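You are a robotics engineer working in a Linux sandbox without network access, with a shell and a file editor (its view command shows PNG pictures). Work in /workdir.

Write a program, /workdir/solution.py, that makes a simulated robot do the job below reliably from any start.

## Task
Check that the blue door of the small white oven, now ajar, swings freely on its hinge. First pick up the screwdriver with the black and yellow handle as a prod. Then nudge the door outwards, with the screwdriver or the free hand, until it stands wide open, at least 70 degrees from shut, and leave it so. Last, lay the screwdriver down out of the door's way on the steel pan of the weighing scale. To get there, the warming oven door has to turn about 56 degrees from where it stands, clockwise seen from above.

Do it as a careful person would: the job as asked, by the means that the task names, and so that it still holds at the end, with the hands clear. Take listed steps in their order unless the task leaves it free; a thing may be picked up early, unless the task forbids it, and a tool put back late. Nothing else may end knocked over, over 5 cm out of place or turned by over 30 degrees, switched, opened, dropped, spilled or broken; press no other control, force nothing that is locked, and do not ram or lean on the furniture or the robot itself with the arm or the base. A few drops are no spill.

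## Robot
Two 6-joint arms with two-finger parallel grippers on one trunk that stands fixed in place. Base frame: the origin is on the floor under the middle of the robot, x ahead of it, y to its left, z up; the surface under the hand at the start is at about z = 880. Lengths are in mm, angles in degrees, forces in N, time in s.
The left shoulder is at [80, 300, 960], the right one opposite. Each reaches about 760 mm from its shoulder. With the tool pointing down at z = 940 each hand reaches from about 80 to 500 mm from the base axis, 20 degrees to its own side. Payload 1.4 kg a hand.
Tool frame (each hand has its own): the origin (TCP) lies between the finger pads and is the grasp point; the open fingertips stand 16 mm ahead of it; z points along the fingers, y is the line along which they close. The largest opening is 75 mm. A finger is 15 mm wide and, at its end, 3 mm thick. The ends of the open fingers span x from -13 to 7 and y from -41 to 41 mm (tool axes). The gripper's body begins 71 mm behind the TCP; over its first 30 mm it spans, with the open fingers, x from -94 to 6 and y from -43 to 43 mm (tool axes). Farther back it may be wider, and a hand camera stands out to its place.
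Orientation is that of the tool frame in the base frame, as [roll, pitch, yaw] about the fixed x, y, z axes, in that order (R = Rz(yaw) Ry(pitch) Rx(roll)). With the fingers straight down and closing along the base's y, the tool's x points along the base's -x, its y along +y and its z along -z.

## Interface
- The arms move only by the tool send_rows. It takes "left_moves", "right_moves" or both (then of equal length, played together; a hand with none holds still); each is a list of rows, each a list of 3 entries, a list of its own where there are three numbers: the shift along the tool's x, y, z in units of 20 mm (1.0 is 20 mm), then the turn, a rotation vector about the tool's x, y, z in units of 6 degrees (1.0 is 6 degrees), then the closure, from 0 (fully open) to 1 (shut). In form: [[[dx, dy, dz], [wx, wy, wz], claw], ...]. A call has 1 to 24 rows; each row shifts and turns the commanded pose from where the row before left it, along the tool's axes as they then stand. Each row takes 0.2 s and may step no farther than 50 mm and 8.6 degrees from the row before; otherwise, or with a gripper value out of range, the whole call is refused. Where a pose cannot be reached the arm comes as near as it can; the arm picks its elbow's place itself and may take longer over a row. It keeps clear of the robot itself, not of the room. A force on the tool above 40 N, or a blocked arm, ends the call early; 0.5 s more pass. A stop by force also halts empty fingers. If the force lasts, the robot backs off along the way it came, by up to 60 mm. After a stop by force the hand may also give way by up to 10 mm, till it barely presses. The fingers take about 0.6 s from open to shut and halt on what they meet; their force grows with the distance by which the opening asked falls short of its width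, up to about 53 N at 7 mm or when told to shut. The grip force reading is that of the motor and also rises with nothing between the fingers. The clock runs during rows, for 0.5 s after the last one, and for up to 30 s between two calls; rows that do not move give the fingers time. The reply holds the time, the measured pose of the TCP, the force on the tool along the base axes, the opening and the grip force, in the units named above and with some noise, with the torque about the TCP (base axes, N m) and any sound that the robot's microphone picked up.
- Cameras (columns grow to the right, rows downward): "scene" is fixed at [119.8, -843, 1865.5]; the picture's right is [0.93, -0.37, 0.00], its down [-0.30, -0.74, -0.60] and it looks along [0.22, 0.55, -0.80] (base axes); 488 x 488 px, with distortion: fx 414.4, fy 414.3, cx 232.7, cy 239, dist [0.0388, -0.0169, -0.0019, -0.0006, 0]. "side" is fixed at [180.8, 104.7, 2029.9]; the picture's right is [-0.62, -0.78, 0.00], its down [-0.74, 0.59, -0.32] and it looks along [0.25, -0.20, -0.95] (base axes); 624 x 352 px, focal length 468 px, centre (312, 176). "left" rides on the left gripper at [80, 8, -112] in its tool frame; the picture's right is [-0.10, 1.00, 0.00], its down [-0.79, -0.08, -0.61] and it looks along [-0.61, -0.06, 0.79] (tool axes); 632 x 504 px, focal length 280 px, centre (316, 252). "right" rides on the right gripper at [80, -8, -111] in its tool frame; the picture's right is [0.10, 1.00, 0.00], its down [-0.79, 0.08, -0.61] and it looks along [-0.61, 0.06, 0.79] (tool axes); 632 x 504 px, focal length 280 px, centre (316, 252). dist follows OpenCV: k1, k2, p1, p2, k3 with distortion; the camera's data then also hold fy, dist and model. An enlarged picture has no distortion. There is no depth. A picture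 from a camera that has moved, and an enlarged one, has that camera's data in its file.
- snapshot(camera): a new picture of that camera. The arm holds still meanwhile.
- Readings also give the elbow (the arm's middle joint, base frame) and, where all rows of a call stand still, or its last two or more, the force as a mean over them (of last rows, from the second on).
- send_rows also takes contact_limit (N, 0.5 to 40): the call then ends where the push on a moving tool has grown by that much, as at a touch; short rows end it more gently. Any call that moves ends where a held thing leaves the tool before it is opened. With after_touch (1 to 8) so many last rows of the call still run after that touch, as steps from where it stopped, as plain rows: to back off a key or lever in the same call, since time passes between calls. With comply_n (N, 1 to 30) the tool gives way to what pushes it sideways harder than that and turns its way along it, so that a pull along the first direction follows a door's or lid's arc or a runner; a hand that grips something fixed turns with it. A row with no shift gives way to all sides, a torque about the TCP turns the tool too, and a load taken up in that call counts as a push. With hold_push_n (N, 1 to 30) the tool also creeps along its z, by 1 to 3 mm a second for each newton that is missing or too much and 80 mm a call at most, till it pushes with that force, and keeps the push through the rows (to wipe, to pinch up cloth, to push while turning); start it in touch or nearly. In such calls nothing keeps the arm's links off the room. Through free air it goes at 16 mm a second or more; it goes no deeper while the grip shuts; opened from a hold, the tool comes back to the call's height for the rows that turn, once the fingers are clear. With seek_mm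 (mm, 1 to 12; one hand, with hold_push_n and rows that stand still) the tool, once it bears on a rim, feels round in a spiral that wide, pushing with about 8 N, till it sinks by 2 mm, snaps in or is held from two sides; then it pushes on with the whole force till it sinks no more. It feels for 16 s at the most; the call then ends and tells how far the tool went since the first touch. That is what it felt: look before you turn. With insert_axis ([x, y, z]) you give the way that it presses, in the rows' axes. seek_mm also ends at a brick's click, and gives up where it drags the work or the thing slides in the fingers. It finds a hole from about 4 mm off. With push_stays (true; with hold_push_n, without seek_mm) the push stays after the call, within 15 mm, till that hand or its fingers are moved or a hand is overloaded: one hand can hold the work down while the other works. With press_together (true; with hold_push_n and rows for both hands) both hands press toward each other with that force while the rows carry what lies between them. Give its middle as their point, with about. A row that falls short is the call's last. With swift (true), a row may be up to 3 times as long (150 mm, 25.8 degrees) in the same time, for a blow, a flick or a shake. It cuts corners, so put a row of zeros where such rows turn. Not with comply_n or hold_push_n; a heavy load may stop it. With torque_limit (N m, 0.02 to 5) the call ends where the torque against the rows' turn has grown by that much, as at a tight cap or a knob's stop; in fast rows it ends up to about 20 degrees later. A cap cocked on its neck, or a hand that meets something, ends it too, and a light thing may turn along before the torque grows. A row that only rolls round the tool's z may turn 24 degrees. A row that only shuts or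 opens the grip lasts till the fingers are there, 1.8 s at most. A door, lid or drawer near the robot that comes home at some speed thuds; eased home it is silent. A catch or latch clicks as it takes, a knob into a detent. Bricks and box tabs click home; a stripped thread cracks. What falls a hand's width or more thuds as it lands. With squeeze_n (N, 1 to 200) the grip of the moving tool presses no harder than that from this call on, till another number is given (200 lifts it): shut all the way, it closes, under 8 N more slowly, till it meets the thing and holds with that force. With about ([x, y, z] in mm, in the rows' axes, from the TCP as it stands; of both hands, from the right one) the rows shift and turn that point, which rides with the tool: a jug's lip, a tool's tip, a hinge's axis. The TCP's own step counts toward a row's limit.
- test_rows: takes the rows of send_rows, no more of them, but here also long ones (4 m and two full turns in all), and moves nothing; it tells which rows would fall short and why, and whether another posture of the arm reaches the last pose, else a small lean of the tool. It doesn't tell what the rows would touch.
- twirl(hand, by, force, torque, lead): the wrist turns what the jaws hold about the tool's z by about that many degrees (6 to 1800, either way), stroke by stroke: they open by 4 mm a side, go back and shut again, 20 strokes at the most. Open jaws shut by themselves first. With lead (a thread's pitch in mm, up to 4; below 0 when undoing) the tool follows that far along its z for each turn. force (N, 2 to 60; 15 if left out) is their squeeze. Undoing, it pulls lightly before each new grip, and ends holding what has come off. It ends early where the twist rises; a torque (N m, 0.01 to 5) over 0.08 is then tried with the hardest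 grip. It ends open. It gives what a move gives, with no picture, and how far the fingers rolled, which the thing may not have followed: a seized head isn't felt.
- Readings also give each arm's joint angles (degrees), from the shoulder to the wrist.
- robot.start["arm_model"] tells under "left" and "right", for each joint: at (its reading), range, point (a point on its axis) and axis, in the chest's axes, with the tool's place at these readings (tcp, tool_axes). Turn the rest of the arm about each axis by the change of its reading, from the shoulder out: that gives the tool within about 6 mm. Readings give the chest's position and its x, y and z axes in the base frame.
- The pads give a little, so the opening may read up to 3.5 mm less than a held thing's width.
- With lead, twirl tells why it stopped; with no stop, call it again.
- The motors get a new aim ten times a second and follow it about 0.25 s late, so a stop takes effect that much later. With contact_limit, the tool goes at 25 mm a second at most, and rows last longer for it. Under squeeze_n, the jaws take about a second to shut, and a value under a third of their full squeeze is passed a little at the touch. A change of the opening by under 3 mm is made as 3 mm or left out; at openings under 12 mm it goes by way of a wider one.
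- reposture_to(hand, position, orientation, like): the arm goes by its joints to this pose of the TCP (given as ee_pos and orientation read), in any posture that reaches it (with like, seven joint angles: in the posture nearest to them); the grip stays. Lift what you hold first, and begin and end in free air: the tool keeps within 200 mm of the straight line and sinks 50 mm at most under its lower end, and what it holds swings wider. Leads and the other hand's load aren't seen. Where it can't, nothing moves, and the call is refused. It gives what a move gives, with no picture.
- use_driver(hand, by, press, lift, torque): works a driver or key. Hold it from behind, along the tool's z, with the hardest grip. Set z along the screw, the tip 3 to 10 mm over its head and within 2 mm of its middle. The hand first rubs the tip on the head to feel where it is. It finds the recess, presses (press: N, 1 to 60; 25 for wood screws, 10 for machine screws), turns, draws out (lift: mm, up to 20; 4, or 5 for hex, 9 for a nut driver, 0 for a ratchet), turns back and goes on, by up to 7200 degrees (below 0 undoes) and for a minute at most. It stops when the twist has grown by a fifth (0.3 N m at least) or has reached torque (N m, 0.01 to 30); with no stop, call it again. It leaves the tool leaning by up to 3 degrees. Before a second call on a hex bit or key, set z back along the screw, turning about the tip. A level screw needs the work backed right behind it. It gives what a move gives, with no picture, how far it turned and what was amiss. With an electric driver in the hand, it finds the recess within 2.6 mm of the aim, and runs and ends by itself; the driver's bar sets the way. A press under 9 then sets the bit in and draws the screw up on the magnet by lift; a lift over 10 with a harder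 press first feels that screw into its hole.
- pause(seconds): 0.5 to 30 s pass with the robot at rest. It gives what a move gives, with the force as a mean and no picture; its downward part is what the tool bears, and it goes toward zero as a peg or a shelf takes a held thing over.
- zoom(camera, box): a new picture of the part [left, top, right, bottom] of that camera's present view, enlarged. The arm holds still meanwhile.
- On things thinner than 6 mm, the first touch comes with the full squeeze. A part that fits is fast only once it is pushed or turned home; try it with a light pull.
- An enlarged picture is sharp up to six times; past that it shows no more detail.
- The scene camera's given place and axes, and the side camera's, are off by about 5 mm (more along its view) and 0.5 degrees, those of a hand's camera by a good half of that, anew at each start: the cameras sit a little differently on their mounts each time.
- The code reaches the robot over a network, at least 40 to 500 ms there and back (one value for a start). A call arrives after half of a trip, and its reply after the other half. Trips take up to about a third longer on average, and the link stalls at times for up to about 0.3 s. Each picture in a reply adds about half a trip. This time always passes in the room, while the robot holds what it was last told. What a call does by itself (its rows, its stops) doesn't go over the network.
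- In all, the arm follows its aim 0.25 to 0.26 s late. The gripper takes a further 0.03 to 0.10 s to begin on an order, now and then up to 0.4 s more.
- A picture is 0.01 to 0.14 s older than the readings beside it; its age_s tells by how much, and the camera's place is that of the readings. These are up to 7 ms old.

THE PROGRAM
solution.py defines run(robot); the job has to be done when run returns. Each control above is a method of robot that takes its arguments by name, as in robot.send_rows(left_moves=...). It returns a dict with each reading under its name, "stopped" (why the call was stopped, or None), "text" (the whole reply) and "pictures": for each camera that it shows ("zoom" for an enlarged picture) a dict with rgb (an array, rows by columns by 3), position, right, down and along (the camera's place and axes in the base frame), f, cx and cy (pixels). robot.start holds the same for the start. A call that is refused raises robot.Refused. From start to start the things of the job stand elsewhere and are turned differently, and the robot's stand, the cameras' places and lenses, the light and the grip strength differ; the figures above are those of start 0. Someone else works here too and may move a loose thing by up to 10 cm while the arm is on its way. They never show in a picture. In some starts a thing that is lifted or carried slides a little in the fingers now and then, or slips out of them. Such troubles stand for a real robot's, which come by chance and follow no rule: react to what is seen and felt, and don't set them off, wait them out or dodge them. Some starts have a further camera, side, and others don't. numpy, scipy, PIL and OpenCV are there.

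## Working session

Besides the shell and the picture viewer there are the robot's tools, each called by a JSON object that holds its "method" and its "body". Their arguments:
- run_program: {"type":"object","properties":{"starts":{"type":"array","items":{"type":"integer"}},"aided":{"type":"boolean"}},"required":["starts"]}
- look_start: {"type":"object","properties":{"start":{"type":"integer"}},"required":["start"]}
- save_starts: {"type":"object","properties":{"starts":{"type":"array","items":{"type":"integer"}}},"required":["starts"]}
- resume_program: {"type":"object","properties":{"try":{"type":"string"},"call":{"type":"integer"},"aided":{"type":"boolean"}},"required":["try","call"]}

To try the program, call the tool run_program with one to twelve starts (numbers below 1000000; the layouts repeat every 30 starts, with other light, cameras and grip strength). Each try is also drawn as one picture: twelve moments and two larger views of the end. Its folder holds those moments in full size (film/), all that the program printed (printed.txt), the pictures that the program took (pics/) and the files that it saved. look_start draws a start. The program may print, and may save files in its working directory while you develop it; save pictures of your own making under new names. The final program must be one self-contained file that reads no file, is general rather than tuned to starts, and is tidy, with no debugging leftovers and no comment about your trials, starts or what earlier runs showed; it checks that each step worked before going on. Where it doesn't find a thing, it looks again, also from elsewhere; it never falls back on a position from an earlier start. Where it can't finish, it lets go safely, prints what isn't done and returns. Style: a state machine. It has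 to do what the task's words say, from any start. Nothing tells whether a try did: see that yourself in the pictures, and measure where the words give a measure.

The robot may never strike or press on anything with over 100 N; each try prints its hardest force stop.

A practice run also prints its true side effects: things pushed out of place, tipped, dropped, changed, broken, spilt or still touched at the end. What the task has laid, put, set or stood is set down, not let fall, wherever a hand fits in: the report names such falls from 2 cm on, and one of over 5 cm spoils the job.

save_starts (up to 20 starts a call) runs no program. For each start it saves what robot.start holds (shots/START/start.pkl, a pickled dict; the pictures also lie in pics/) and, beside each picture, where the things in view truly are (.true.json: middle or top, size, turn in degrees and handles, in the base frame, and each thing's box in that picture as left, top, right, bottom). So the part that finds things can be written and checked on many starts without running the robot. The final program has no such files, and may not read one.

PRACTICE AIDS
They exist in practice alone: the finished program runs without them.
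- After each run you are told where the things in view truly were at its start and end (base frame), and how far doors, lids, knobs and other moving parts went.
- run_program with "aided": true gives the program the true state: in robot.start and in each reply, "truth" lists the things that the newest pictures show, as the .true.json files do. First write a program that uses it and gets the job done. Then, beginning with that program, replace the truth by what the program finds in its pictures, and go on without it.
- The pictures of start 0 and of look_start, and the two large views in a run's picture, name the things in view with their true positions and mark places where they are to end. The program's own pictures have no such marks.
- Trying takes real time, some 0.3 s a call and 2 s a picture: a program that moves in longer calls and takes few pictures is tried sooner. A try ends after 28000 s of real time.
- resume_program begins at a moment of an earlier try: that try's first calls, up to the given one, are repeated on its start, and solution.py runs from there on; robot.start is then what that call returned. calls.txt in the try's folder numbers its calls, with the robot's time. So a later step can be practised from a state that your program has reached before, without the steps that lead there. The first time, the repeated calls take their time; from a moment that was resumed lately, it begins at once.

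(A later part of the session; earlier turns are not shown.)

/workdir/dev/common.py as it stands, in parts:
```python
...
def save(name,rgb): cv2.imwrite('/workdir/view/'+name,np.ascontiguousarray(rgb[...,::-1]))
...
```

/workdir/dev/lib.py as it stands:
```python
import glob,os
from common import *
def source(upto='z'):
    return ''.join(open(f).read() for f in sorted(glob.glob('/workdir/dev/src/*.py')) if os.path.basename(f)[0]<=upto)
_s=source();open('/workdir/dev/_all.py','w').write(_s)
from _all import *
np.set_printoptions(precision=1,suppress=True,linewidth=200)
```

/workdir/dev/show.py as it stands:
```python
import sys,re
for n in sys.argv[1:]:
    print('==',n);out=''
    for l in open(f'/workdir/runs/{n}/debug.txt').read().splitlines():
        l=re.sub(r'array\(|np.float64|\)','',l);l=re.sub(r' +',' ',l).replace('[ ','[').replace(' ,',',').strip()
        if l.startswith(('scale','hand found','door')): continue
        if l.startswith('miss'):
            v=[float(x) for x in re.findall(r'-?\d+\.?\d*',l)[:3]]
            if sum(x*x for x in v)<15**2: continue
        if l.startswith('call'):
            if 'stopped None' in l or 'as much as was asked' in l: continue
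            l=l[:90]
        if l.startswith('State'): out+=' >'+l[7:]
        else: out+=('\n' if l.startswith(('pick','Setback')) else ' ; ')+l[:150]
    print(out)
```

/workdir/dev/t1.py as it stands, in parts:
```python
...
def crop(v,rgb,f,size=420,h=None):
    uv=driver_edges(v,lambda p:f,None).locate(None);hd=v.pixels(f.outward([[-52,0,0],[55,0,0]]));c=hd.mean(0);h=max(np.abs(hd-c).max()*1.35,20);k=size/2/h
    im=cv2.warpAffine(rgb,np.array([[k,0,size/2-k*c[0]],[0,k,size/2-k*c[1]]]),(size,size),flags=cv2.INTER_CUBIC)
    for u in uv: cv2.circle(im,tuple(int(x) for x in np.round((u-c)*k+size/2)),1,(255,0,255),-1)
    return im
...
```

{"method": "run_program", "body": {"starts": [122,126,129,131,133,138]}}

```text
start 122: the program ran to its end; ended at 115 s after 62 calls; force stops 0; side effects: none; picture: runs/022_start122/film.png
truly, at the start (base frame, mm): flat screwdriver middle [541.0, -312.0, 895.0], turned -27.0 degrees; warming oven door middle [753.0, -141.0, 1037.0], turned to 30.0 degrees (shut 0.0, open 100.0); parts scale pan top [325.0, -608.0, 930.0], turned 135.0 degrees; scale power key middle [156.0, -523.0, 914.0], slid to -0.0 (shut 0.0, open 2.0); scale tare key middle [120.0, -559.0, 914.0], slid to -0.0 (shut 0.0, open 2.0); parts scale middle [301.0, -583.0, 905.0], turned 135.0 degrees; skirted relay middle [71.0, -679.0, 903.0], turned 135.0 degrees; skirted relay middle [21.0, -728.0, 903.0], turned 135.0 degrees; relay tester middle [131.0, -838.0, 911.0], turned 135.0 degrees; middle checking bench drawer middle [119.0, -826.0, 757.0], slid to 0.0 (shut 0.0, open 465.0); red reject bin middle [506.0, -817.0, 942.0], turned 135.0 degrees; warming oven dial middle [622.0, -361.0, 985.0], turned to 0.0 degrees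 (shut 0.0, open 135.0)
truly, at the end (base frame, mm): flat screwdriver middle [335.0, -599.0, 945.0], turned 1.0 degrees; warming oven door middle [790.0, 15.0, 1037.0], turned to 86.1 degrees (shut 0.0, open 100.0); parts scale pan top [325.0, -608.0, 930.0], turned 135.0 degrees
truly, parts that move: warming oven door turns from 0 (shut) to 100 (open) degrees: 30 at the start, 30 to 86.1 on the way, 86.1 at the end; scale power key slides from 0 (shut) to 2 (open) mm: -0 at the start, -0 to -0 on the way, -0 at the end; scale tare key slides from 0 (shut) to 2 (open) mm: -0 at the start, -0 to -0 on the way, -0 at the end; middle checking bench drawer slides from 0 (shut) to 465 (open) mm: 0 at the start, 0 to 0 on the way, 0 at the end; warming oven dial turns from 0 (shut) to 135 (open) degrees: 0 at the start, 0 to 0 on the way, 0 at the end; left checking bench drawer slides from 0 (shut) to 465 (open) mm: 0 at the start, 0 to 0 on the way, 0 at the end
survey assess choose reach aim grasp check_grip line_up push check_door check_grip lay recover withdraw survey assess choose reach aim grasp check_grip lay withdraw survey assess report
Setback: TEST DROP in lay 5 19 [430.9, -461.5, 978.9]
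Setback: test drop

start 126: the program ran to its end; ended at 224 s after 123 calls; force stops 0; side effects: none; picture: runs/022_start126/film.png
truly, at the start (base frame, mm): flat screwdriver middle [436.0, -413.0, 895.0], turned -167.0 degrees; warming oven door middle [753.0, -212.0, 1037.0], turned to 30.0 degrees (shut 0.0, open 100.0); parts scale pan top [308.0, -661.0, 930.0], turned 135.0 degrees; scale power key middle [138.0, -576.0, 914.0], slid to -0.0 (shut 0.0, open 2.0); scale tare key middle [103.0, -612.0, 914.0], slid to -0.0 (shut 0.0, open 2.0); parts scale middle [283.0, -636.0, 905.0], turned 135.0 degrees; skirted relay middle [71.0, -750.0, 903.0], turned 135.0 degrees; skirted relay middle [21.0, -799.0, 903.0], turned 135.0 degrees; relay test key middle [88.0, -866.0, 930.0], slid to -0.0 (shut 0.0, open 2.0); skirted relay middle [-28.0, -849.0, 903.0], turned 135.0 degrees; relay tester middle [131.0, -909.0, 911.0], turned 135.0 degrees
truly, at the end (base frame, mm): flat screwdriver middle [310.0, -649.0, 942.0], turned 86.0 degrees; warming oven door middle [787.0, -59.0, 1037.0], turned to 84.6 degrees (shut 0.0, open 100.0); parts scale pan top [308.0, -661.0, 930.0], turned 135.0 degrees
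truly, parts that move: warming oven door turns from 0 (shut) to 100 (open) degrees: 30 at the start, 30 to 84.6 on the way, 84.6 at the end; scale power key slides from 0 (shut) to 2 (open) mm: -0 at the start, -0 to -0 on the way, -0 at the end; scale tare key slides from 0 (shut) to 2 (open) mm: -0 at the start, -0 to -0 on the way, -0 at the end; relay test key slides from 0 (shut) to 2 (open) mm: -0 at the start, -0 to -0 on the way, -0 at the end; warming oven dial turns from 0 (shut) to 135 (open) degrees: 0 at the start, 0 to 0 on the way, 0 at the end; left checking bench drawer slides from 0 (shut) to 465 (open) mm: 0 at the start, 0 to 0 on the way, 0 at the end
survey assess choose reach aim grasp check_grip line_up recover withdraw survey assess choose reach aim grasp recover withdraw survey assess choose reach aim grasp check_grip relay recover withdraw survey assess choose reach aim grasp check_grip line_up push check_door check_grip lay recover withdraw survey assess choose reach aim grasp check_grip lay withdraw survey assess report
Setback: stopped in row 20 (right hand): the held thing left the tool; the commanded pose is now the
Setback: stopped in row 6 (right hand): the held thing left the tool; the commanded pose is now the 
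Setback: stopped in row 6 (right hand): the held thing left the tool; the commanded pose is now the 
Setback: TEST DROP in lay 14 20 [418.6, -618.7, 997.5]
Setback: test drop

start 129: the program ran to its end; ended at 126 s after 67 calls; force stops 0; side effects: flat screwdriver was let fall 2 cm into its place; picture: runs/022_start129/film.png
truly, at the start (base frame, mm): flat screwdriver middle [578.0, -363.0, 895.0], turned 24.0 degrees; warming oven door middle [753.0, -141.0, 1037.0], turned to 30.0 degrees (shut 0.0, open 100.0); parts scale pan top [405.0, -634.0, 930.0], turned 135.0 degrees; scale power key middle [235.0, -549.0, 914.0], slid to -0.0 (shut 0.0, open 2.0); scale tare key middle [200.0, -585.0, 914.0], slid to -0.0 (shut 0.0, open 2.0); skirted relay middle [71.0, -679.0, 903.0], turned 135.0 degrees; parts scale middle [380.0, -610.0, 905.0], turned 135.0 degrees; skirted relay middle [21.0, -728.0, 903.0], turned 135.0 degrees; relay tester middle [131.0, -838.0, 911.0], turned 135.0 degrees; skirted relay middle [-28.0, -778.0, 903.0], turned 135.0 degrees
truly, at the end (base frame, mm): flat screwdriver middle [408.0, -629.0, 945.0], turned 12.0 degrees; warming oven door middle [798.0, 23.0, 1037.0], turned to 90.1 degrees (shut 0.0, open 100.0); parts scale pan top [405.0, -634.0, 930.0], turned 135.0 degrees
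truly, parts that move: warming oven door turns from 0 (shut) to 100 (open) degrees: 30 at the start, 30 to 90.1 on the way, 90.1 at the end; scale power key slides from 0 (shut) to 2 (open) mm: -0 at the start, -0 to -0 on the way, -0 at the end; scale tare key slides from 0 (shut) to 2 (open) mm: -0 at the start, -0 to -0 on the way, -0 at the end; warming oven dial turns from 0 (shut) to 135 (open) degrees: 0 at the start, 0 to 0 on the way, 0 at the end; left checking bench drawer slides from 0 (shut) to 465 (open) mm: 0 at the start, 0 to 0 on the way, 0 at the end; middle checking bench drawer slides from 0 (shut) to 465 (open) mm: 0 at the start, 0 to 0 on the way, 0 at the end
survey assess choose reach aim choose reach aim grasp check_grip line_up push check_door check_grip lay recover withdraw survey assess choose reach aim grasp check_grip lay withdraw survey assess report
Setback: TEST DROP in lay 5 18 [438.7, -439.1, 987.1]
Setback: test drop

start 131: the program ran to its end; ended at 124 s after 66 calls; force stops 0; side effects: none; picture: runs/022_start131/film.png
truly, at the start (base frame, mm): flat screwdriver middle [513.0, -324.0, 895.0], turned -111.0 degrees; warming oven door middle [753.0, -141.0, 1037.0], turned to 30.0 degrees (shut 0.0, open 100.0); parts scale pan top [360.0, -643.0, 930.0], turned 135.0 degrees; scale power key middle [190.0, -558.0, 914.0], slid to -0.0 (shut 0.0, open 2.0); scale tare key middle [155.0, -593.0, 914.0], slid to -0.0 (shut 0.0, open 2.0); parts scale middle [335.0, -618.0, 905.0], turned 135.0 degrees; skirted relay middle [71.0, -679.0, 903.0], turned 135.0 degrees; skirted relay middle [21.0, -728.0, 903.0], turned 135.0 degrees; relay tester middle [131.0, -838.0, 911.0], turned 135.0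 degrees; skirted relay middle [-28.0, -778.0, 903.0], turned 135.0 degrees; warming oven dial middle [622.0, -361.0, 985.0], turned to 0.0 degrees (shut 0.0, open 135.0)
truly, at the end (base frame, mm): flat screwdriver middle [365.0, -612.0, 945.0], turned 92.0 degrees; warming oven door middle [792.0, 17.0, 1037.0], turned to 87.2 degrees (shut 0.0, open 100.0); parts scale pan top [360.0, -643.0, 930.0], turned 135.0 degrees
truly, parts that move: warming oven door turns from 0 (shut) to 100 (open) degrees: 30 at the start, 30 to 87.2 on the way, 87.2 at the end; scale power key slides from 0 (shut) to 2 (open) mm: -0 at the start, -0 to -0 on the way, -0 at the end; scale tare key slides from 0 (shut) to 2 (open) mm: -0 at the start, -0 to -0 on the way, -0 at the end; warming oven dial turns from 0 (shut) to 135 (open) degrees: 0 at the start, 0 to 0 on the way, 0 at the end; left checking bench drawer slides from 0 (shut) to 465 (open) mm: 0 at the start, 0 to 0 on the way, 0 at the end; relay test key slides from 0 (shut) to 2 (open) mm: -0 at the start, -0 to -0 on the way, -0 at the end
survey assess choose reach aim grasp check_grip line_up push check_door check_grip lay recover withdraw survey assess choose reach aim grasp check_grip lay withdraw survey assess report
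Setback: TEST DROP in lay 10 20 [469.1, -473.7, 980.3]
Setback: test drop

start 133: the program ran to its end; ended at 104 s after 60 calls; force stops 0; side effects: none; picture: runs/022_start133/film.png
truly, at the start (base frame, mm): flat screwdriver middle [520.0, -420.0, 895.0], turned -139.0 degrees; warming oven door middle [789.0, -176.0, 1037.0], turned to 30.0 degrees (shut 0.0, open 100.0); parts scale pan top [328.0, -611.0, 930.0], turned 135.0 degrees; scale power key middle [158.0, -526.0, 914.0], slid to -0.0 (shut 0.0, open 2.0); scale tare key middle [123.0, -561.0, 914.0], slid to -0.0 (shut 0.0, open 2.0); parts scale middle [303.0, -586.0, 905.0], turned 135.0 degrees; skirted relay middle [106.0, -714.0, 903.0], turned 135.0 degrees; skirted relay middle [57.0, -764.0, 903.0], turned 135.0 degrees; relay tester middle [166.0, -873.0, 911.0], turned 135.0 degrees; red reject bin middle [508.0, -820.0, 942.0], turned 135.0 degrees
truly, at the end (base frame, mm): flat screwdriver middle [283.0, -582.0, 942.0], turned 175.0 degrees; warming oven door middle [828.0, -17.0, 1037.0], turned to 87.7 degrees (shut 0.0, open 100.0); parts scale pan top [328.0, -611.0, 930.0], turned 135.0 degrees; scale power key middle [158.0, -526.0, 914.0], slid to -0.0 (shut 0.0, open 2.0)
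truly, parts that move: warming oven door turns from 0 (shut) to 100 (open) degrees: 30 at the start, 30 to 87.7 on the way, 87.7 at the end; scale power key slides from 0 (shut) to 2 (open) mm: -0 at the start, -0 to -0 on the way, -0 at the end; scale tare key slides from 0 (shut) to 2 (open) mm: -0 at the start, -0 to -0 on the way, -0 at the end; warming oven dial turns from 0 (shut) to 135 (open) degrees: 0 at the start, 0 to 0 on the way, 0 at the end; left checking bench drawer slides from 0 (shut) to 465 (open) mm: 0 at the start, 0 to 0 on the way, 0 at the end
survey assess choose reach aim grasp check_grip line_up push check_door check_grip lay recover withdraw survey assess choose reach aim grasp check_grip lay withdraw survey assess report
Setback: TEST DROP in lay 13 20 [424.2, -481.7, 989.1]
Setback: test drop

start 138: the program ran to its end; ended at 128 s after 62 calls; force stops 0; side effects: none; picture: runs/022_start138/film.png
truly, at the start (base frame, mm): flat screwdriver middle [486.0, -378.0, 895.0], turned 60.0 degrees; warming oven door middle [789.0, -176.0, 1037.0], turned to 30.0 degrees (shut 0.0, open 100.0); parts scale pan top [328.0, -611.0, 930.0], turned 135.0 degrees; scale power key middle [158.0, -526.0, 914.0], slid to -0.0 (shut 0.0, open 2.0); scale tare key middle [123.0, -561.0, 914.0], slid to -0.0 (shut 0.0, open 2.0); parts scale middle [303.0, -586.0, 905.0], turned 135.0 degrees; skirted relay middle [106.0, -714.0, 903.0], turned 135.0 degrees; skirted relay middle [57.0, -764.0, 903.0], turned 135.0 degrees; relay test key middle [124.0, -831.0, 930.0], slid to -0.0 (shut 0.0, open 2.0); skirted relay middle [7.0, -813.0, 903.0], turned 135.0 degrees; relay tester middle [166.0, -873.0, 911.0], turned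 135.0 degrees; middle checking bench drawer middle [154.0, -861.0, 757.0], slid to 0.0 (shut 0.0, open 465.0); red reject bin middle [508.0, -820.0, 942.0], turned 135.0 degrees
truly, at the end (base frame, mm): flat screwdriver middle [351.0, -623.0, 945.0], turned 14.0 degrees; warming oven door middle [820.0, -27.0, 1037.0], turned to 83.4 degrees (shut 0.0, open 100.0); parts scale pan top [328.0, -611.0, 930.0], turned 135.0 degrees
truly, parts that move: warming oven door turns from 0 (shut) to 100 (open) degrees: 30 at the start, 30 to 83.4 on the way, 83.4 at the end; scale power key slides from 0 (shut) to 2 (open) mm: -0 at the start, -0 to -0 on the way, -0 at the end; scale tare key slides from 0 (shut) to 2 (open) mm: -0 at the start, -0 to -0 on the way, -0 at the end; relay test key slides from 0 (shut) to 2 (open) mm: -0 at the start, -0 to -0 on the way, -0 at the end; middle checking bench drawer slides from 0 (shut) to 465 (open) mm: 0 at the start, 0 to 0 on the way, 0 at the end; warming oven dial turns from 0 (shut) to 135 (open) degrees: 0 at the start, 0 to 0 on the way, 0 at the end; left checking bench drawer slides from 0 (shut) to 465 (open) mm: 0 at the start, 0 to 0 on the way, 0 at the end
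survey assess choose reach aim grasp check_grip line_up push check_door check_grip lay recover withdraw survey assess choose reach aim grasp check_grip lay withdraw survey assess report
Setback: TEST DROP in lay 9 18 [423.8, -542.2, 984.5]
Setback: test drop
```

```bash
cd /workdir; python3 dev/show.py 022_start129 022_start126 | cut -c1-1100;  python3 dev/show.py 022_start122 022_start131 022_start133 022_start138 | grep -A3 "^Setback: test" | cut -c1-700
```

```text
== 022_start129
 >survey ; found [([526.8, -383., 895.4], (1.2, ([525.4, -383.6, 895.5], (1.7] >assess >choose
pick 1.6 right 61.8 [-14. -0. 3.9] [-0.9 0. -0.5] [0.5 0. -0.9] False >reach >aim ; seen ([-43.1, -29., -8. ], [-2.5, 5.1, 0.7] >choose
pick 0.6 right 61.8 [-14. -0. 3.5] [-1. 0. -0.2] [0.2 0. -1. ] False >reach >aim ; seen ([-0.5, 3.8, -10.2], [-2.4, 4.8, 0.8] ; seen ([1.4, -1.2, 1.9], [-0.3, 0.5, 0. ] >grasp ; touch [1.1 0.6 3.8] [1.7, -1.2, 4.4] ; grip 34.7 55.1 [-2.7 5.1 3. ] >check_grip ; load fit [-15.5 -5.6 5.4 -2.9 0.3] [-14.9 -6.2 7. -3.1 0.1] 0.46 96 0.92 >line_up ; prod 5.7 [8.5 15.9 122. -39.9 116.1 -110.4] [37.7 51.3 70.8 -15.7 141.4 -105. ] [21. 276.6 1000.4 85.9 259.6 945.1] ; load fit [1. 0.5 -0.3 0.9 -0.7] [1.7 -0.1 -0.8 0.8 -1.6] 0.45 92 1.0 >push >check_door >check_grip ; load fit [0.3 -1.3 -0.4 1.1 -0.3] [1.2 -1.1 0.1 -1.4 0.1] 0.31 95 0.87 >lay
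Setback: TEST DROP in lay 5 18 [438.7, -439.1, 987.1] ; call 30 stopped test drop | ["right joints allow a turn about the tool's z of: [180.0, -60
Setback: test drop >recover >withdraw >survey ; found [([450.6, -438., 931.7], (1.6, ([450.6, -444.2, 931.8], (1.5] >assess >choose
pick 0.6 right 61.41428571428571 [-5. 0. 6.9] [0.9 0. 0.5] [0.5 0. -0.9] False >reach >aim ; seen ([-3.8, 5.5, -6.7], [0.6, -0.6, 4.4] ; seen ([2.8, 1.2, 2.1], [-0.3, 0.3, 1. ] >grasp ; touch [-1.8 0.8 -4.7] [0.3, -1.3, 5.2] ; grip 31.3 54.3 [-0.9 2.2 -5.4] ; miss [-3.5 3. -18.3] [2.1 -1.1 0.9] F [-0.1, 1.2, -4.5] w 31.3 t 98.2 >check_grip ; load fit [-3.4 -1.6 3.5 1.6 -1.4] [-1.6 -5.5 -1.1 1.5 0.2] 0.85 71 0.55 >lay ; load fit [-1.1 -0.9 -20.4 0. 0.7] [4.3 -3.6 -15. 1. 0.1] 0.6 78 0.2 ; touch [-0.1 -0.7 20. ] [-0.3, -2.2, 4.3] >withdraw >survey ; found [([353.3, -638.9, 945.3], (1.2, ([353.5, -638.7, 945.5], (1.4] >assess >report ; Done: the door stands 90 degrees from shut ; Done: the screwdriver lies on the pan
== 022_start126
 >survey ; found [([491.1, -398., 895.5], (1.3, ([489.3, -398., 895.6], (1.7] >assess >choose
pick 0.3 right 61.41428571428571 [-5. -0. 3.9] [0.9 0. -0.3] [-0.3 0. -0.9] False >reach >aim ; seen ([-3.2, -4.4, 2.9], [-0., 0.1, -2.2] ; seen ([0.5, -0.2, 0.3], [0.1, -0.4, 0.7] >grasp ; touch [1.2 1. -7.1] [0.6, -1.8, 5.8] ; grip 32.6 52.9 [1.7 3.6 -7.5] ; miss [-1.9 1.4 -21.4] [-0.5 2.2 0.4] F [0.0, 0.8, -4.2] w 32.6 t 18.4 >check_grip ; load fit [-4.5 -1.9 -3.3 -4. 0.7] [0.9 -6.2 -1.3 -2.8 -1.9] 0.51 77 0.61 >line_up ; prod 2.5 [-0.6 22.7 128.3 -56.5 147.5 92. ] [29.1 46.3 96.8 -44.4 158.8 98.2] [21.2 290.5 993.5 85.9 290. 957.6] ; call 17 stopped stopped in row 20 (right hand: the held thing left the tool; the commanded
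Setback: stopped in row 20 (right hand: the held thing left the tool; the commanded pose is now the measured one >recover >withdraw >survey ; found [([582.7, -458.8, 895.3], (1.6, ([581.2, -460.6, 895.5], (1.7] >assess >choose ; costs 16.314568961285808 10.693378244362878
pick 6.7 right 47.955555555555556 [-34. 3. 11.9] [0.9 0.1 0.3] [0.3 -0.2 -0.9] True >reach >aim ; seen ([-0.1, 1.6, -0.2], [1.4, -0.9, -3.5] ; seen ([1.8, 1.7, 0.5], [0., -0., 0.5] >grasp ; touch [3.8 -1.2 -3.9] [-1.3, -0.4, 4.1] ; grip 32.3 53.2 [4.4 -2.1 -3.6] ; call 34 stopped stopped in row 6 (right hand: the held thing left the tool; the commanded 
Setback: stopped in row 6 (right hand: the held thing left the tool; the commanded pose is now the measured one >recover >withdraw >survey ; found [([584., -445.8, 895.3], (1.6, ([582.1, -448.1, 895.5], (1.6] >assess >choose ; costs inf 11.582761240499279
pick 9.3 right 22.0 [70. 4.7 8.2] [-1. -0.1 -0.2] [0.2 -0.5 -0.9] True >reach >aim ; seen ([-4.8, -9.5, 5.7], [-2., 0.8, -3.1] ; seen ([0.8, 1.5, 1.3], [-1.6, 0.7, -0.7] ; seen ([0.6, 1.3, -0.3], [1.5, -0.6, 0.9] >grasp ; touch [6.3 -1.6 -9.8] [-2.1, 0.7, 4.6] ; grip 5.1 53.1 [7.2 -1.8 -11.7] ; miss [-3.9 0.6 -27.7] [-2.9 0.8 -0.2] F [7.0, -1.3, -2.4] w 5.1 t 97.8 >check_grip ; load fit [4.8 2.3 -6.3 4. -0.5] [3.3 4.3 -2.7 3.4 -4. ] 0.54 52 0.48 >relay ; call 57 stopped stopped in row 6 (right hand: the held thing left the tool; the commanded 
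Setback: stopped in row 6 (right hand: the held thing left the tool; the commanded pose is now the measured one >recover >withdraw >survey ; found [([534.1, -442.3, 895.4], (1.6, ([533.7, -442.6, 895.6], (1.7] >assess >choose
pick 3.7 right 47.41428571428571 [-5. 2.5 9.9] [0.9 -0.1 -0.3] [-0.3 -0.2 -0.9] False >reach >aim ; seen ([-2.1, 4., 4. ], [0.9, -0.1, -2.2] ; seen ([0.6, 0.6, -0.5], [-0.9, 0.1, -0.1] >grasp ; touch [3.9 -4.3 -6.7] [0.8, 1.0, 4.5] ; grip 33.3 53.0 [3.7 -4.3 -7.8] ; miss [-4.4 -1.6 -25. ] [2.8 0.5 -1.1] F [-1.1, -1.2, -3.7] w 33.3 t 132.5 >check_grip ; load fit [-0.9 -0.3 4.6 -1.5 0. ] [3. -6.3 -2.3 0.2 -2.7] 0.7 80 0.65 >line_up ; prod 6.0 [-2.9 18.6 124.5 -61.9 135.9 58.7] [30.5 51.2 85.1 -74.7 161.3 34.1] [21.1 290.1 988.2 85.9 261.8 945.1] ; load fit [1.8 0.5 2.6 -6.1 1.2] [-0.8 2.8 2.4 -4.5 -0.6] 0.51 77 0.61 >push >check_door >check_grip ; load fit [0. 2.8 6. 0. -0.2] [0.8 -1.5 0.2 1.7 -1.4] 0.51 80 0.58 >lay
Setback: TEST DROP in lay 14 20 [418.6, -618.7, 997.5] ; call 86 stopped test drop | ["right joints allow a turn about the tool's z of: [80.0, -150
Setback: test drop >recover >withdraw >survey ; found [([370., -626., 945.2], (1.5, ([369.5, -626.8, 945.3], (1.6] >assess >choose
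pick 0.4 right 61.41428571428571 [-5. 0. 3.9] [0.9 0. -0.5] [-0.5 0. -0.9] False >reach >aim ; seen ([-0.3, 2., 1.1], [-5., 1.1, -2.7] ; seen ([1.4, -1.4, 1.4], [0.5, -0.1, -0.1] >grasp ; touch [-0.2 -1.1 -4.6] [2.1, -0.8, 5.1] ; grip 29.8 53.7 [-1.4 -2.1 -4.8] ; miss [-2.5 -1.5 -17.4] [1.2 1.1 -1. ] F [-3.9, 1.2, -4.3] w 29.8 t 201.1 >check_grip ; load fit [-9.9 0.7 -0.9 2.3 -1.4] [-0.6 -3.9 2.3 2.4 -2.4] 0.5 66 0.61 >lay ; load fit [5.6 -0.5 -0.8 -6.4 0.4] [3.6 0.3 -1.4 -2.1 -0.6] 0.4 70 0.6 ; touch [2. -1.1 2.8] [2.6, -2.7, 4.4] ; miss [-3.7 2.1 -17.4] [1.5 1.8 -0.6] F [0.1, -0.8, -1.1] w 53.8 t 215.5 >withdraw >survey ; found [([306.6, -703.2, 945.2], (1.3, ([306.2, -704.1, 945.4], (1.5] >assess >report ; Done: the door stands 84 degrees from shut ; Done: the screwdriver lies on the pan
Setback: test drop >recover >withdraw >survey ; found [([438., -454.7, 920.4], (1.5, ([435.5, -463.2, 920.5], (1.6] >assess >choose
pick 0.5 right 61.41428571428571 [-5. -0. 3.9] [-0.9 0. -0.5] [0.5 0. -0.9] False >reach >aim ; seen ([1.6, 4.2, 9.2], [-3., 2.7, -4.6] ; seen ([-1.1, -0.2, 1.6], [-0.7, 0.7, 0.4] >grasp ; touch [3.1 2.1 -26. ] [0.8, -0.1, 1.7] ; grip 31.3 56.2 [-0.3 -0.6 -2. ] >check_grip ; load fit [-2.1 0. -1.9 -0.9 0.2] [-0. 1. -1.3 -0.7 0.7] 0.57 96 1.03 >lay ; load fit [-3.7 -0.1 -0.1 0. 0.4] [-1.3 0.6 0.3 -0.1 1.2] 0.6 96 0.87 ; touch [-1.9 0.3 4.5] [0.5, -3.0, 4.1] >withdraw >survey ; found [([279.1, -598.2, 945.3], (1.3, ([278.6, -599., 945.4], (1.4] >assess >report ; Done: the door stands 86 degrees from shut ; Done: the screwdriver lies on the pan
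== 022_start131
 >survey ; found [([533.8, -270.3, 895.5], (1.4, ([534.5, -270., 895.5], (1.1] >assess >choose
--
Setback: test drop >recover >withdraw >survey ; found [([460.9, -472.9, 895.3], (1.3, ([461.9, -476.5, 895.6], (1.3] >assess >choose
pick 3.7 right 44.879999999999995 [14. -0.8 6.9] [0.9 0. -0.3] [-0.3 0.1 -0.9] False >reach >aim ; seen ([6., -4.9, 9.4], [-3.2, -1.1, -2.7] ; seen ([-1.8, 2.7, 1.5], [1.4, 0.4, -0.5] >grasp ; touch [2. -4.6 -8.8] [3.6, 0.8, 6.0] ; grip 32.6 59.0 [1.2 -5.1 -8.6] >check_grip ; load fit [-1.2 -0.2 -1.9 -5.8 -0.2] [3.4 -3.1 -1.5 -4.9 0.8] 0.6 81 0.77 >lay ; load fit [0. 0. 0. -1. 0.5] [1.1 -0.8 0.2 0.1 0.8] 0.69 81 0.84 ; touch [-0.9 0.5 17.5] [3.0, -4.0, 3.9] >withdraw >survey ; found [([366.8, -665.8, 945.2], (1.5, None] >assess >report ; Done: the door stands 87 degrees from shut ; Done: the screwdriver lies on the pan
== 022_start133
 >survey ; found [([562.4, -381., 895.5], (1.4, ([561.6, -381.9, 895.5], (1.6] >assess >choose
--
Setback: test drop >recover >withdraw >survey ; found [([421.1, -376.6, 902. ], (1.3, ([420.2, -375.9, 902.1], (1.6] >assess >choose
pick 0.1 right 61.41428571428571 [-5. -0. 3.5] [1. 0. -0.2] [-0.2 0. -1. ] False >reach >aim ; seen ([8.1, -4.6, -8.4], [-0.1, 0.8, 2.3] ; seen ([-0.2, 1.5, 2.9], [0.1, -0.4, 0.2] >grasp ; touch [0.6 -2.4 -3.1] [3.3, 0.4, 5.7] ; grip 29.4 56.1 [1.2 -4.1 -3.2] >check_grip ; load fit [-5.9 -0.1 -1.2 2.1 0.4] [0.2 -3.9 -0.1 2.6 0.1] 0.63 75 0.75 >lay ; load fit [-2.5 0.8 1.3 0.2 0.7] [0.5 -0.2 -0.2 0.2 -0.5] 0.55 74 0.72 ; touch [0.1 -0.9 3. ] [3.4, -2.7, 3.2] >withdraw >survey ; found [([339.2, -584.6, 945.3], (1.5, ([338.5, -587.1, 945.3], (1.4] >assess >report ; Done: the door stands 87 degrees from shut ; Done: the screwdriver lies on the pan
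== 022_start138
 >survey ; found [([456.3, -426., 895.4], (1.4, ([456., -427., 895.6], (1.7] >assess >choose
--
Setback: test drop >recover >withdraw >survey ; found [([443.7, -537.5, 943.1], (1.1, ([440.5, -549.1, 947.7], (1.6] >assess >choose
pick 2.9 right 47.41428571428571 [-5. 2.1 8.5] [1. 0. 0.] [0. -0.2 -1. ] False >reach >aim ; seen ([1.6, 8., 3.7], [0.7, -0.5, -0.5] ; seen ([2.2, 2.6, 2.5], [0.9, -0.6, 0.3] >grasp ; touch [-0.3 -6. -13.5] [3.2, 0.6, 5.8] ; grip 33.2 51.0 [0.5 0.1 0.7] >check_grip ; load fit [-0.4 2.2 0.3 -0.6 0.8] [-0.3 3.9 -3.8 -0. 1.9] 0.79 78 0.87 >lay ; load fit [0. 0.7 1.1 -1.5 0.2] [0.4 1.2 -1.2 -0.4 1. ] 0.73 73 0.83 ; touch [0.4 -0.5 -2.3] [1.8, -2.1, 3.3] >withdraw >survey ; found [([293.7, -635.8, 945.4], (1.6, ([295.4, -635.1, 945.5], (1.6] >assess >report ; Done: the door stands 83 degrees from shut ; Done: the screwdriver lies on the pan
```

View /workdir/runs/022_start129/film.png

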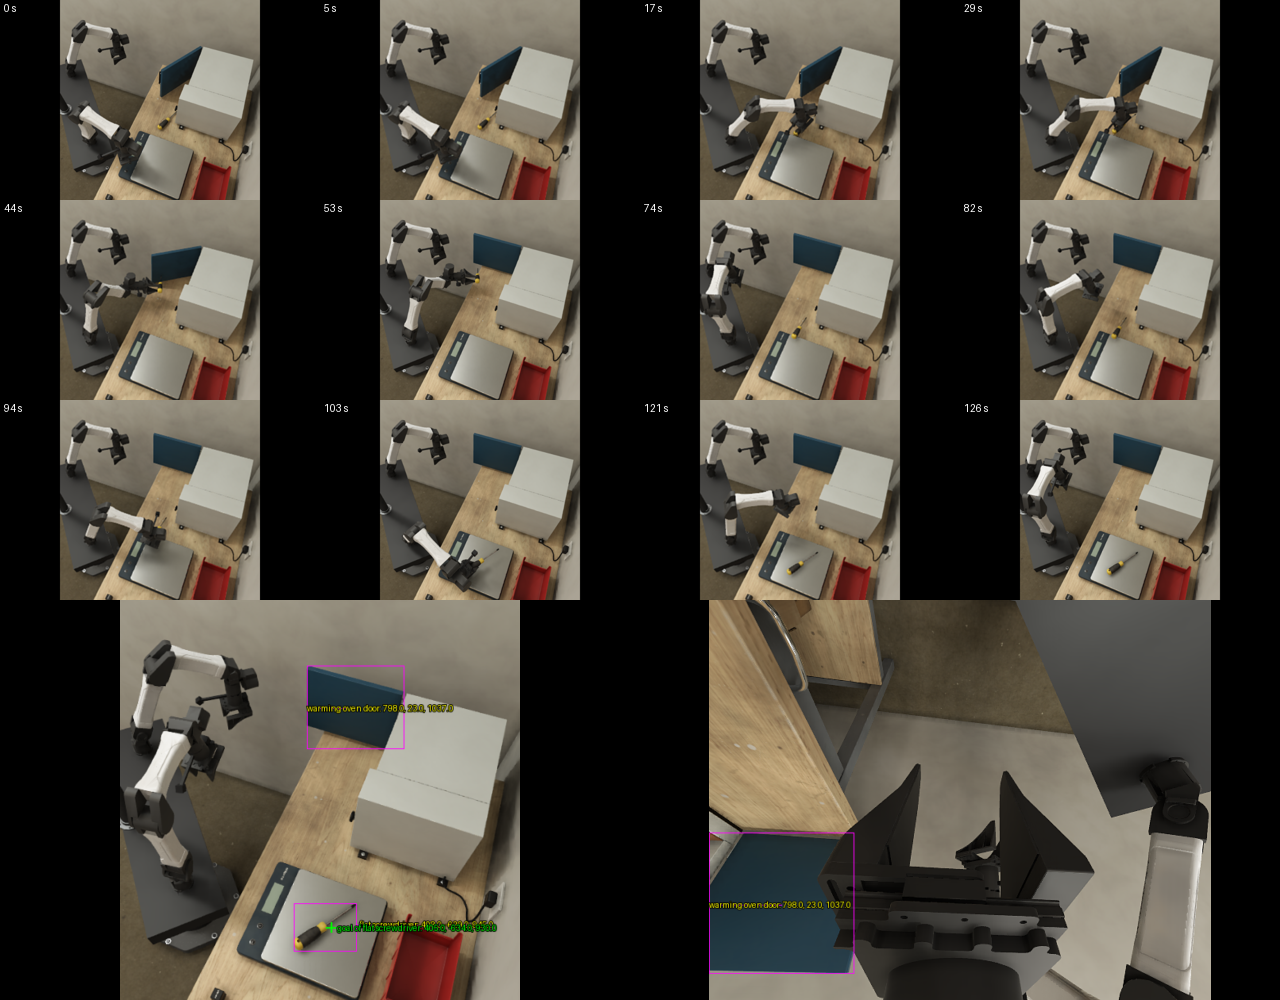

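```bash
cd /workdir; ls runs/022_start129/pics | grep right.png | tr '\n' ' '; echo; ls runs/022_start131/pics | grep right.png | tr '\n' ' '; python3 - <<'E'
from PIL import Image
import glob
ims=[]
for r in ('129','131'):
    f=sorted(glob.glob(f'runs/022_start{r}/pics/*_right.png'))[-3:]
    ims+=[Image.open(x).convert('RGB').crop((136,60,496,420)).resize((450,450),Image.LANCZOS) for x in f]
W=Image.new('RGB',(1350,900))
for i,im in enumerate(ims): W.paste(im,(450*(i%3),450*(i//3)))
W.save('view/a.png')
E
cat dev/rl.py; tail -12 runs/022_start131/debug.txt | cut -c1-200; grep -B8 -A3 "touch \[-0.9" runs/022_start131/debug.txt | cut -c1-330
```

```text
000_right.png 007_right.png 012_right.png 014_right.png 021_right.png 027_right.png 035_right.png 055_right.png 059_right.png 066_right.png 071_right.png 
000_right.png 007_right.png 011_right.png 014_right.png 020_right.png 027_right.png 035_right.png 054_right.png 057_right.png 063_right.png 069_right.png from lib import *
import sys
def runlog(name):
    d=sorted(glob.glob(f'/workdir/runs/{name}*'))[-1] if not os.path.isdir('/workdir/runs/'+name) else '/workdir/runs/'+name
    return pickle.load(open(d+'/log.pkl','rb'))
class Fake:
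    def __init__(s,start,entry): s.start=start;s.e=entry
    def snapshot(s,camera): return s.e[4]
    def zoom(s,camera,box): return s.e[4]
def rigat(start,e,corr={}):
    r=Rig(Fake(start,e));r.reading=e[3];r.corrections=corr;return r
def viewof(start,e,corr={}):
    r=rigat(start,e,corr);v=r.view(e[2]['camera'],e[2].get('box'));return r,v,list(e[4]['pictures'].values())[0]['rgb']
def overlay(v,rgb,f=None,k=1):
    im=(rgb*(0.75+0.25*v.open[...,None])).astype(np.uint8).copy()
    im[(cv2.morphologyEx(v.open,cv2.MORPH_GRADIENT,np.ones((2,2)))>0)]=(0,255,255)
    im=cv2.resize(im,None,fx=k,fy=k,interpolation=cv2.INTER_CUBIC)
    if f is not None:
        for u in driver_edges(v,lambda p:f,None).locate(None): cv2.circle(im,tuple(int(x) for x in np.round((u+.5)*k-.5)),2,(255,0,255),-1)
    return im
  miss [-0.9  0.8  1.9] [-0.4 -0.4 -0.1] F [-7.8, 7.7, -6.4] w 56.5 t 116.2
State: withdraw
  miss [ 1.8 -2.9 -3.5] [0.4 0.4 0.9] F [1.5, -1.0, 0.1] w 56.5 t 120.1
  miss [ 0.6 -2.   2. ] [ 0.6 -0.4  0. ] F [3.2, 2.3, 3.8] w 56.5 t 123.4
State: survey
  door 87.16978262823238 87.14215161797199
  scale (array([ 359.6, -640.9,    0. ]), np.float64(-134.92843029293013))
  found [(array([ 366.8, -665.8,  945.2]), np.float64(1.5)), None]
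State: assess
State: report
Done: the door stands 87 degrees from shut
Done: the screwdriver lies on the pan
  load fit [-1.2 -0.2 -1.9 -5.8 -0.2] [ 3.4 -3.1 -1.5 -4.9  0.8] 0.6 81 0.77
State: lay
  miss [1.1 1.9 4.3] [ 0.  -0.5 -0.7] F [-6.0, 8.2, -6.6] w 32.6 t 105.1
  door 87.14215161797199 87.13612109079358
  scale (array([ 359.7, -640.8,    0. ]), np.float64(-134.9045521307544))
  load fit [ 0.   0.   0.  -1.   0.5] [ 1.1 -0.8  0.2  0.1  0.8] 0.69 81 0.84
  miss [ 1.  -0.8 -6.3] [ 0.6  0.3 -0.2] F [4.9, -5.7, 2.2] w 32.6 t 108.1
  miss [-0.2 -0.1 -2.6] [0.1 0.3 0.2] F [8.7, -9.8, 2.6] w 32.6 t 109.0
  touch [-0.9  0.5 17.5] [3.0, -4.0, 3.9]
  miss [-0.9  0.8  1.9] [-0.4 -0.4 -0.1] F [-7.8, 7.7, -6.4] w 56.5 t 116.2
State: withdraw
  miss [ 1.8 -2.9 -3.5] [0.4 0.4 0.9] F [1.5, -1.0, 0.1] w 56.5 t 120.1
```

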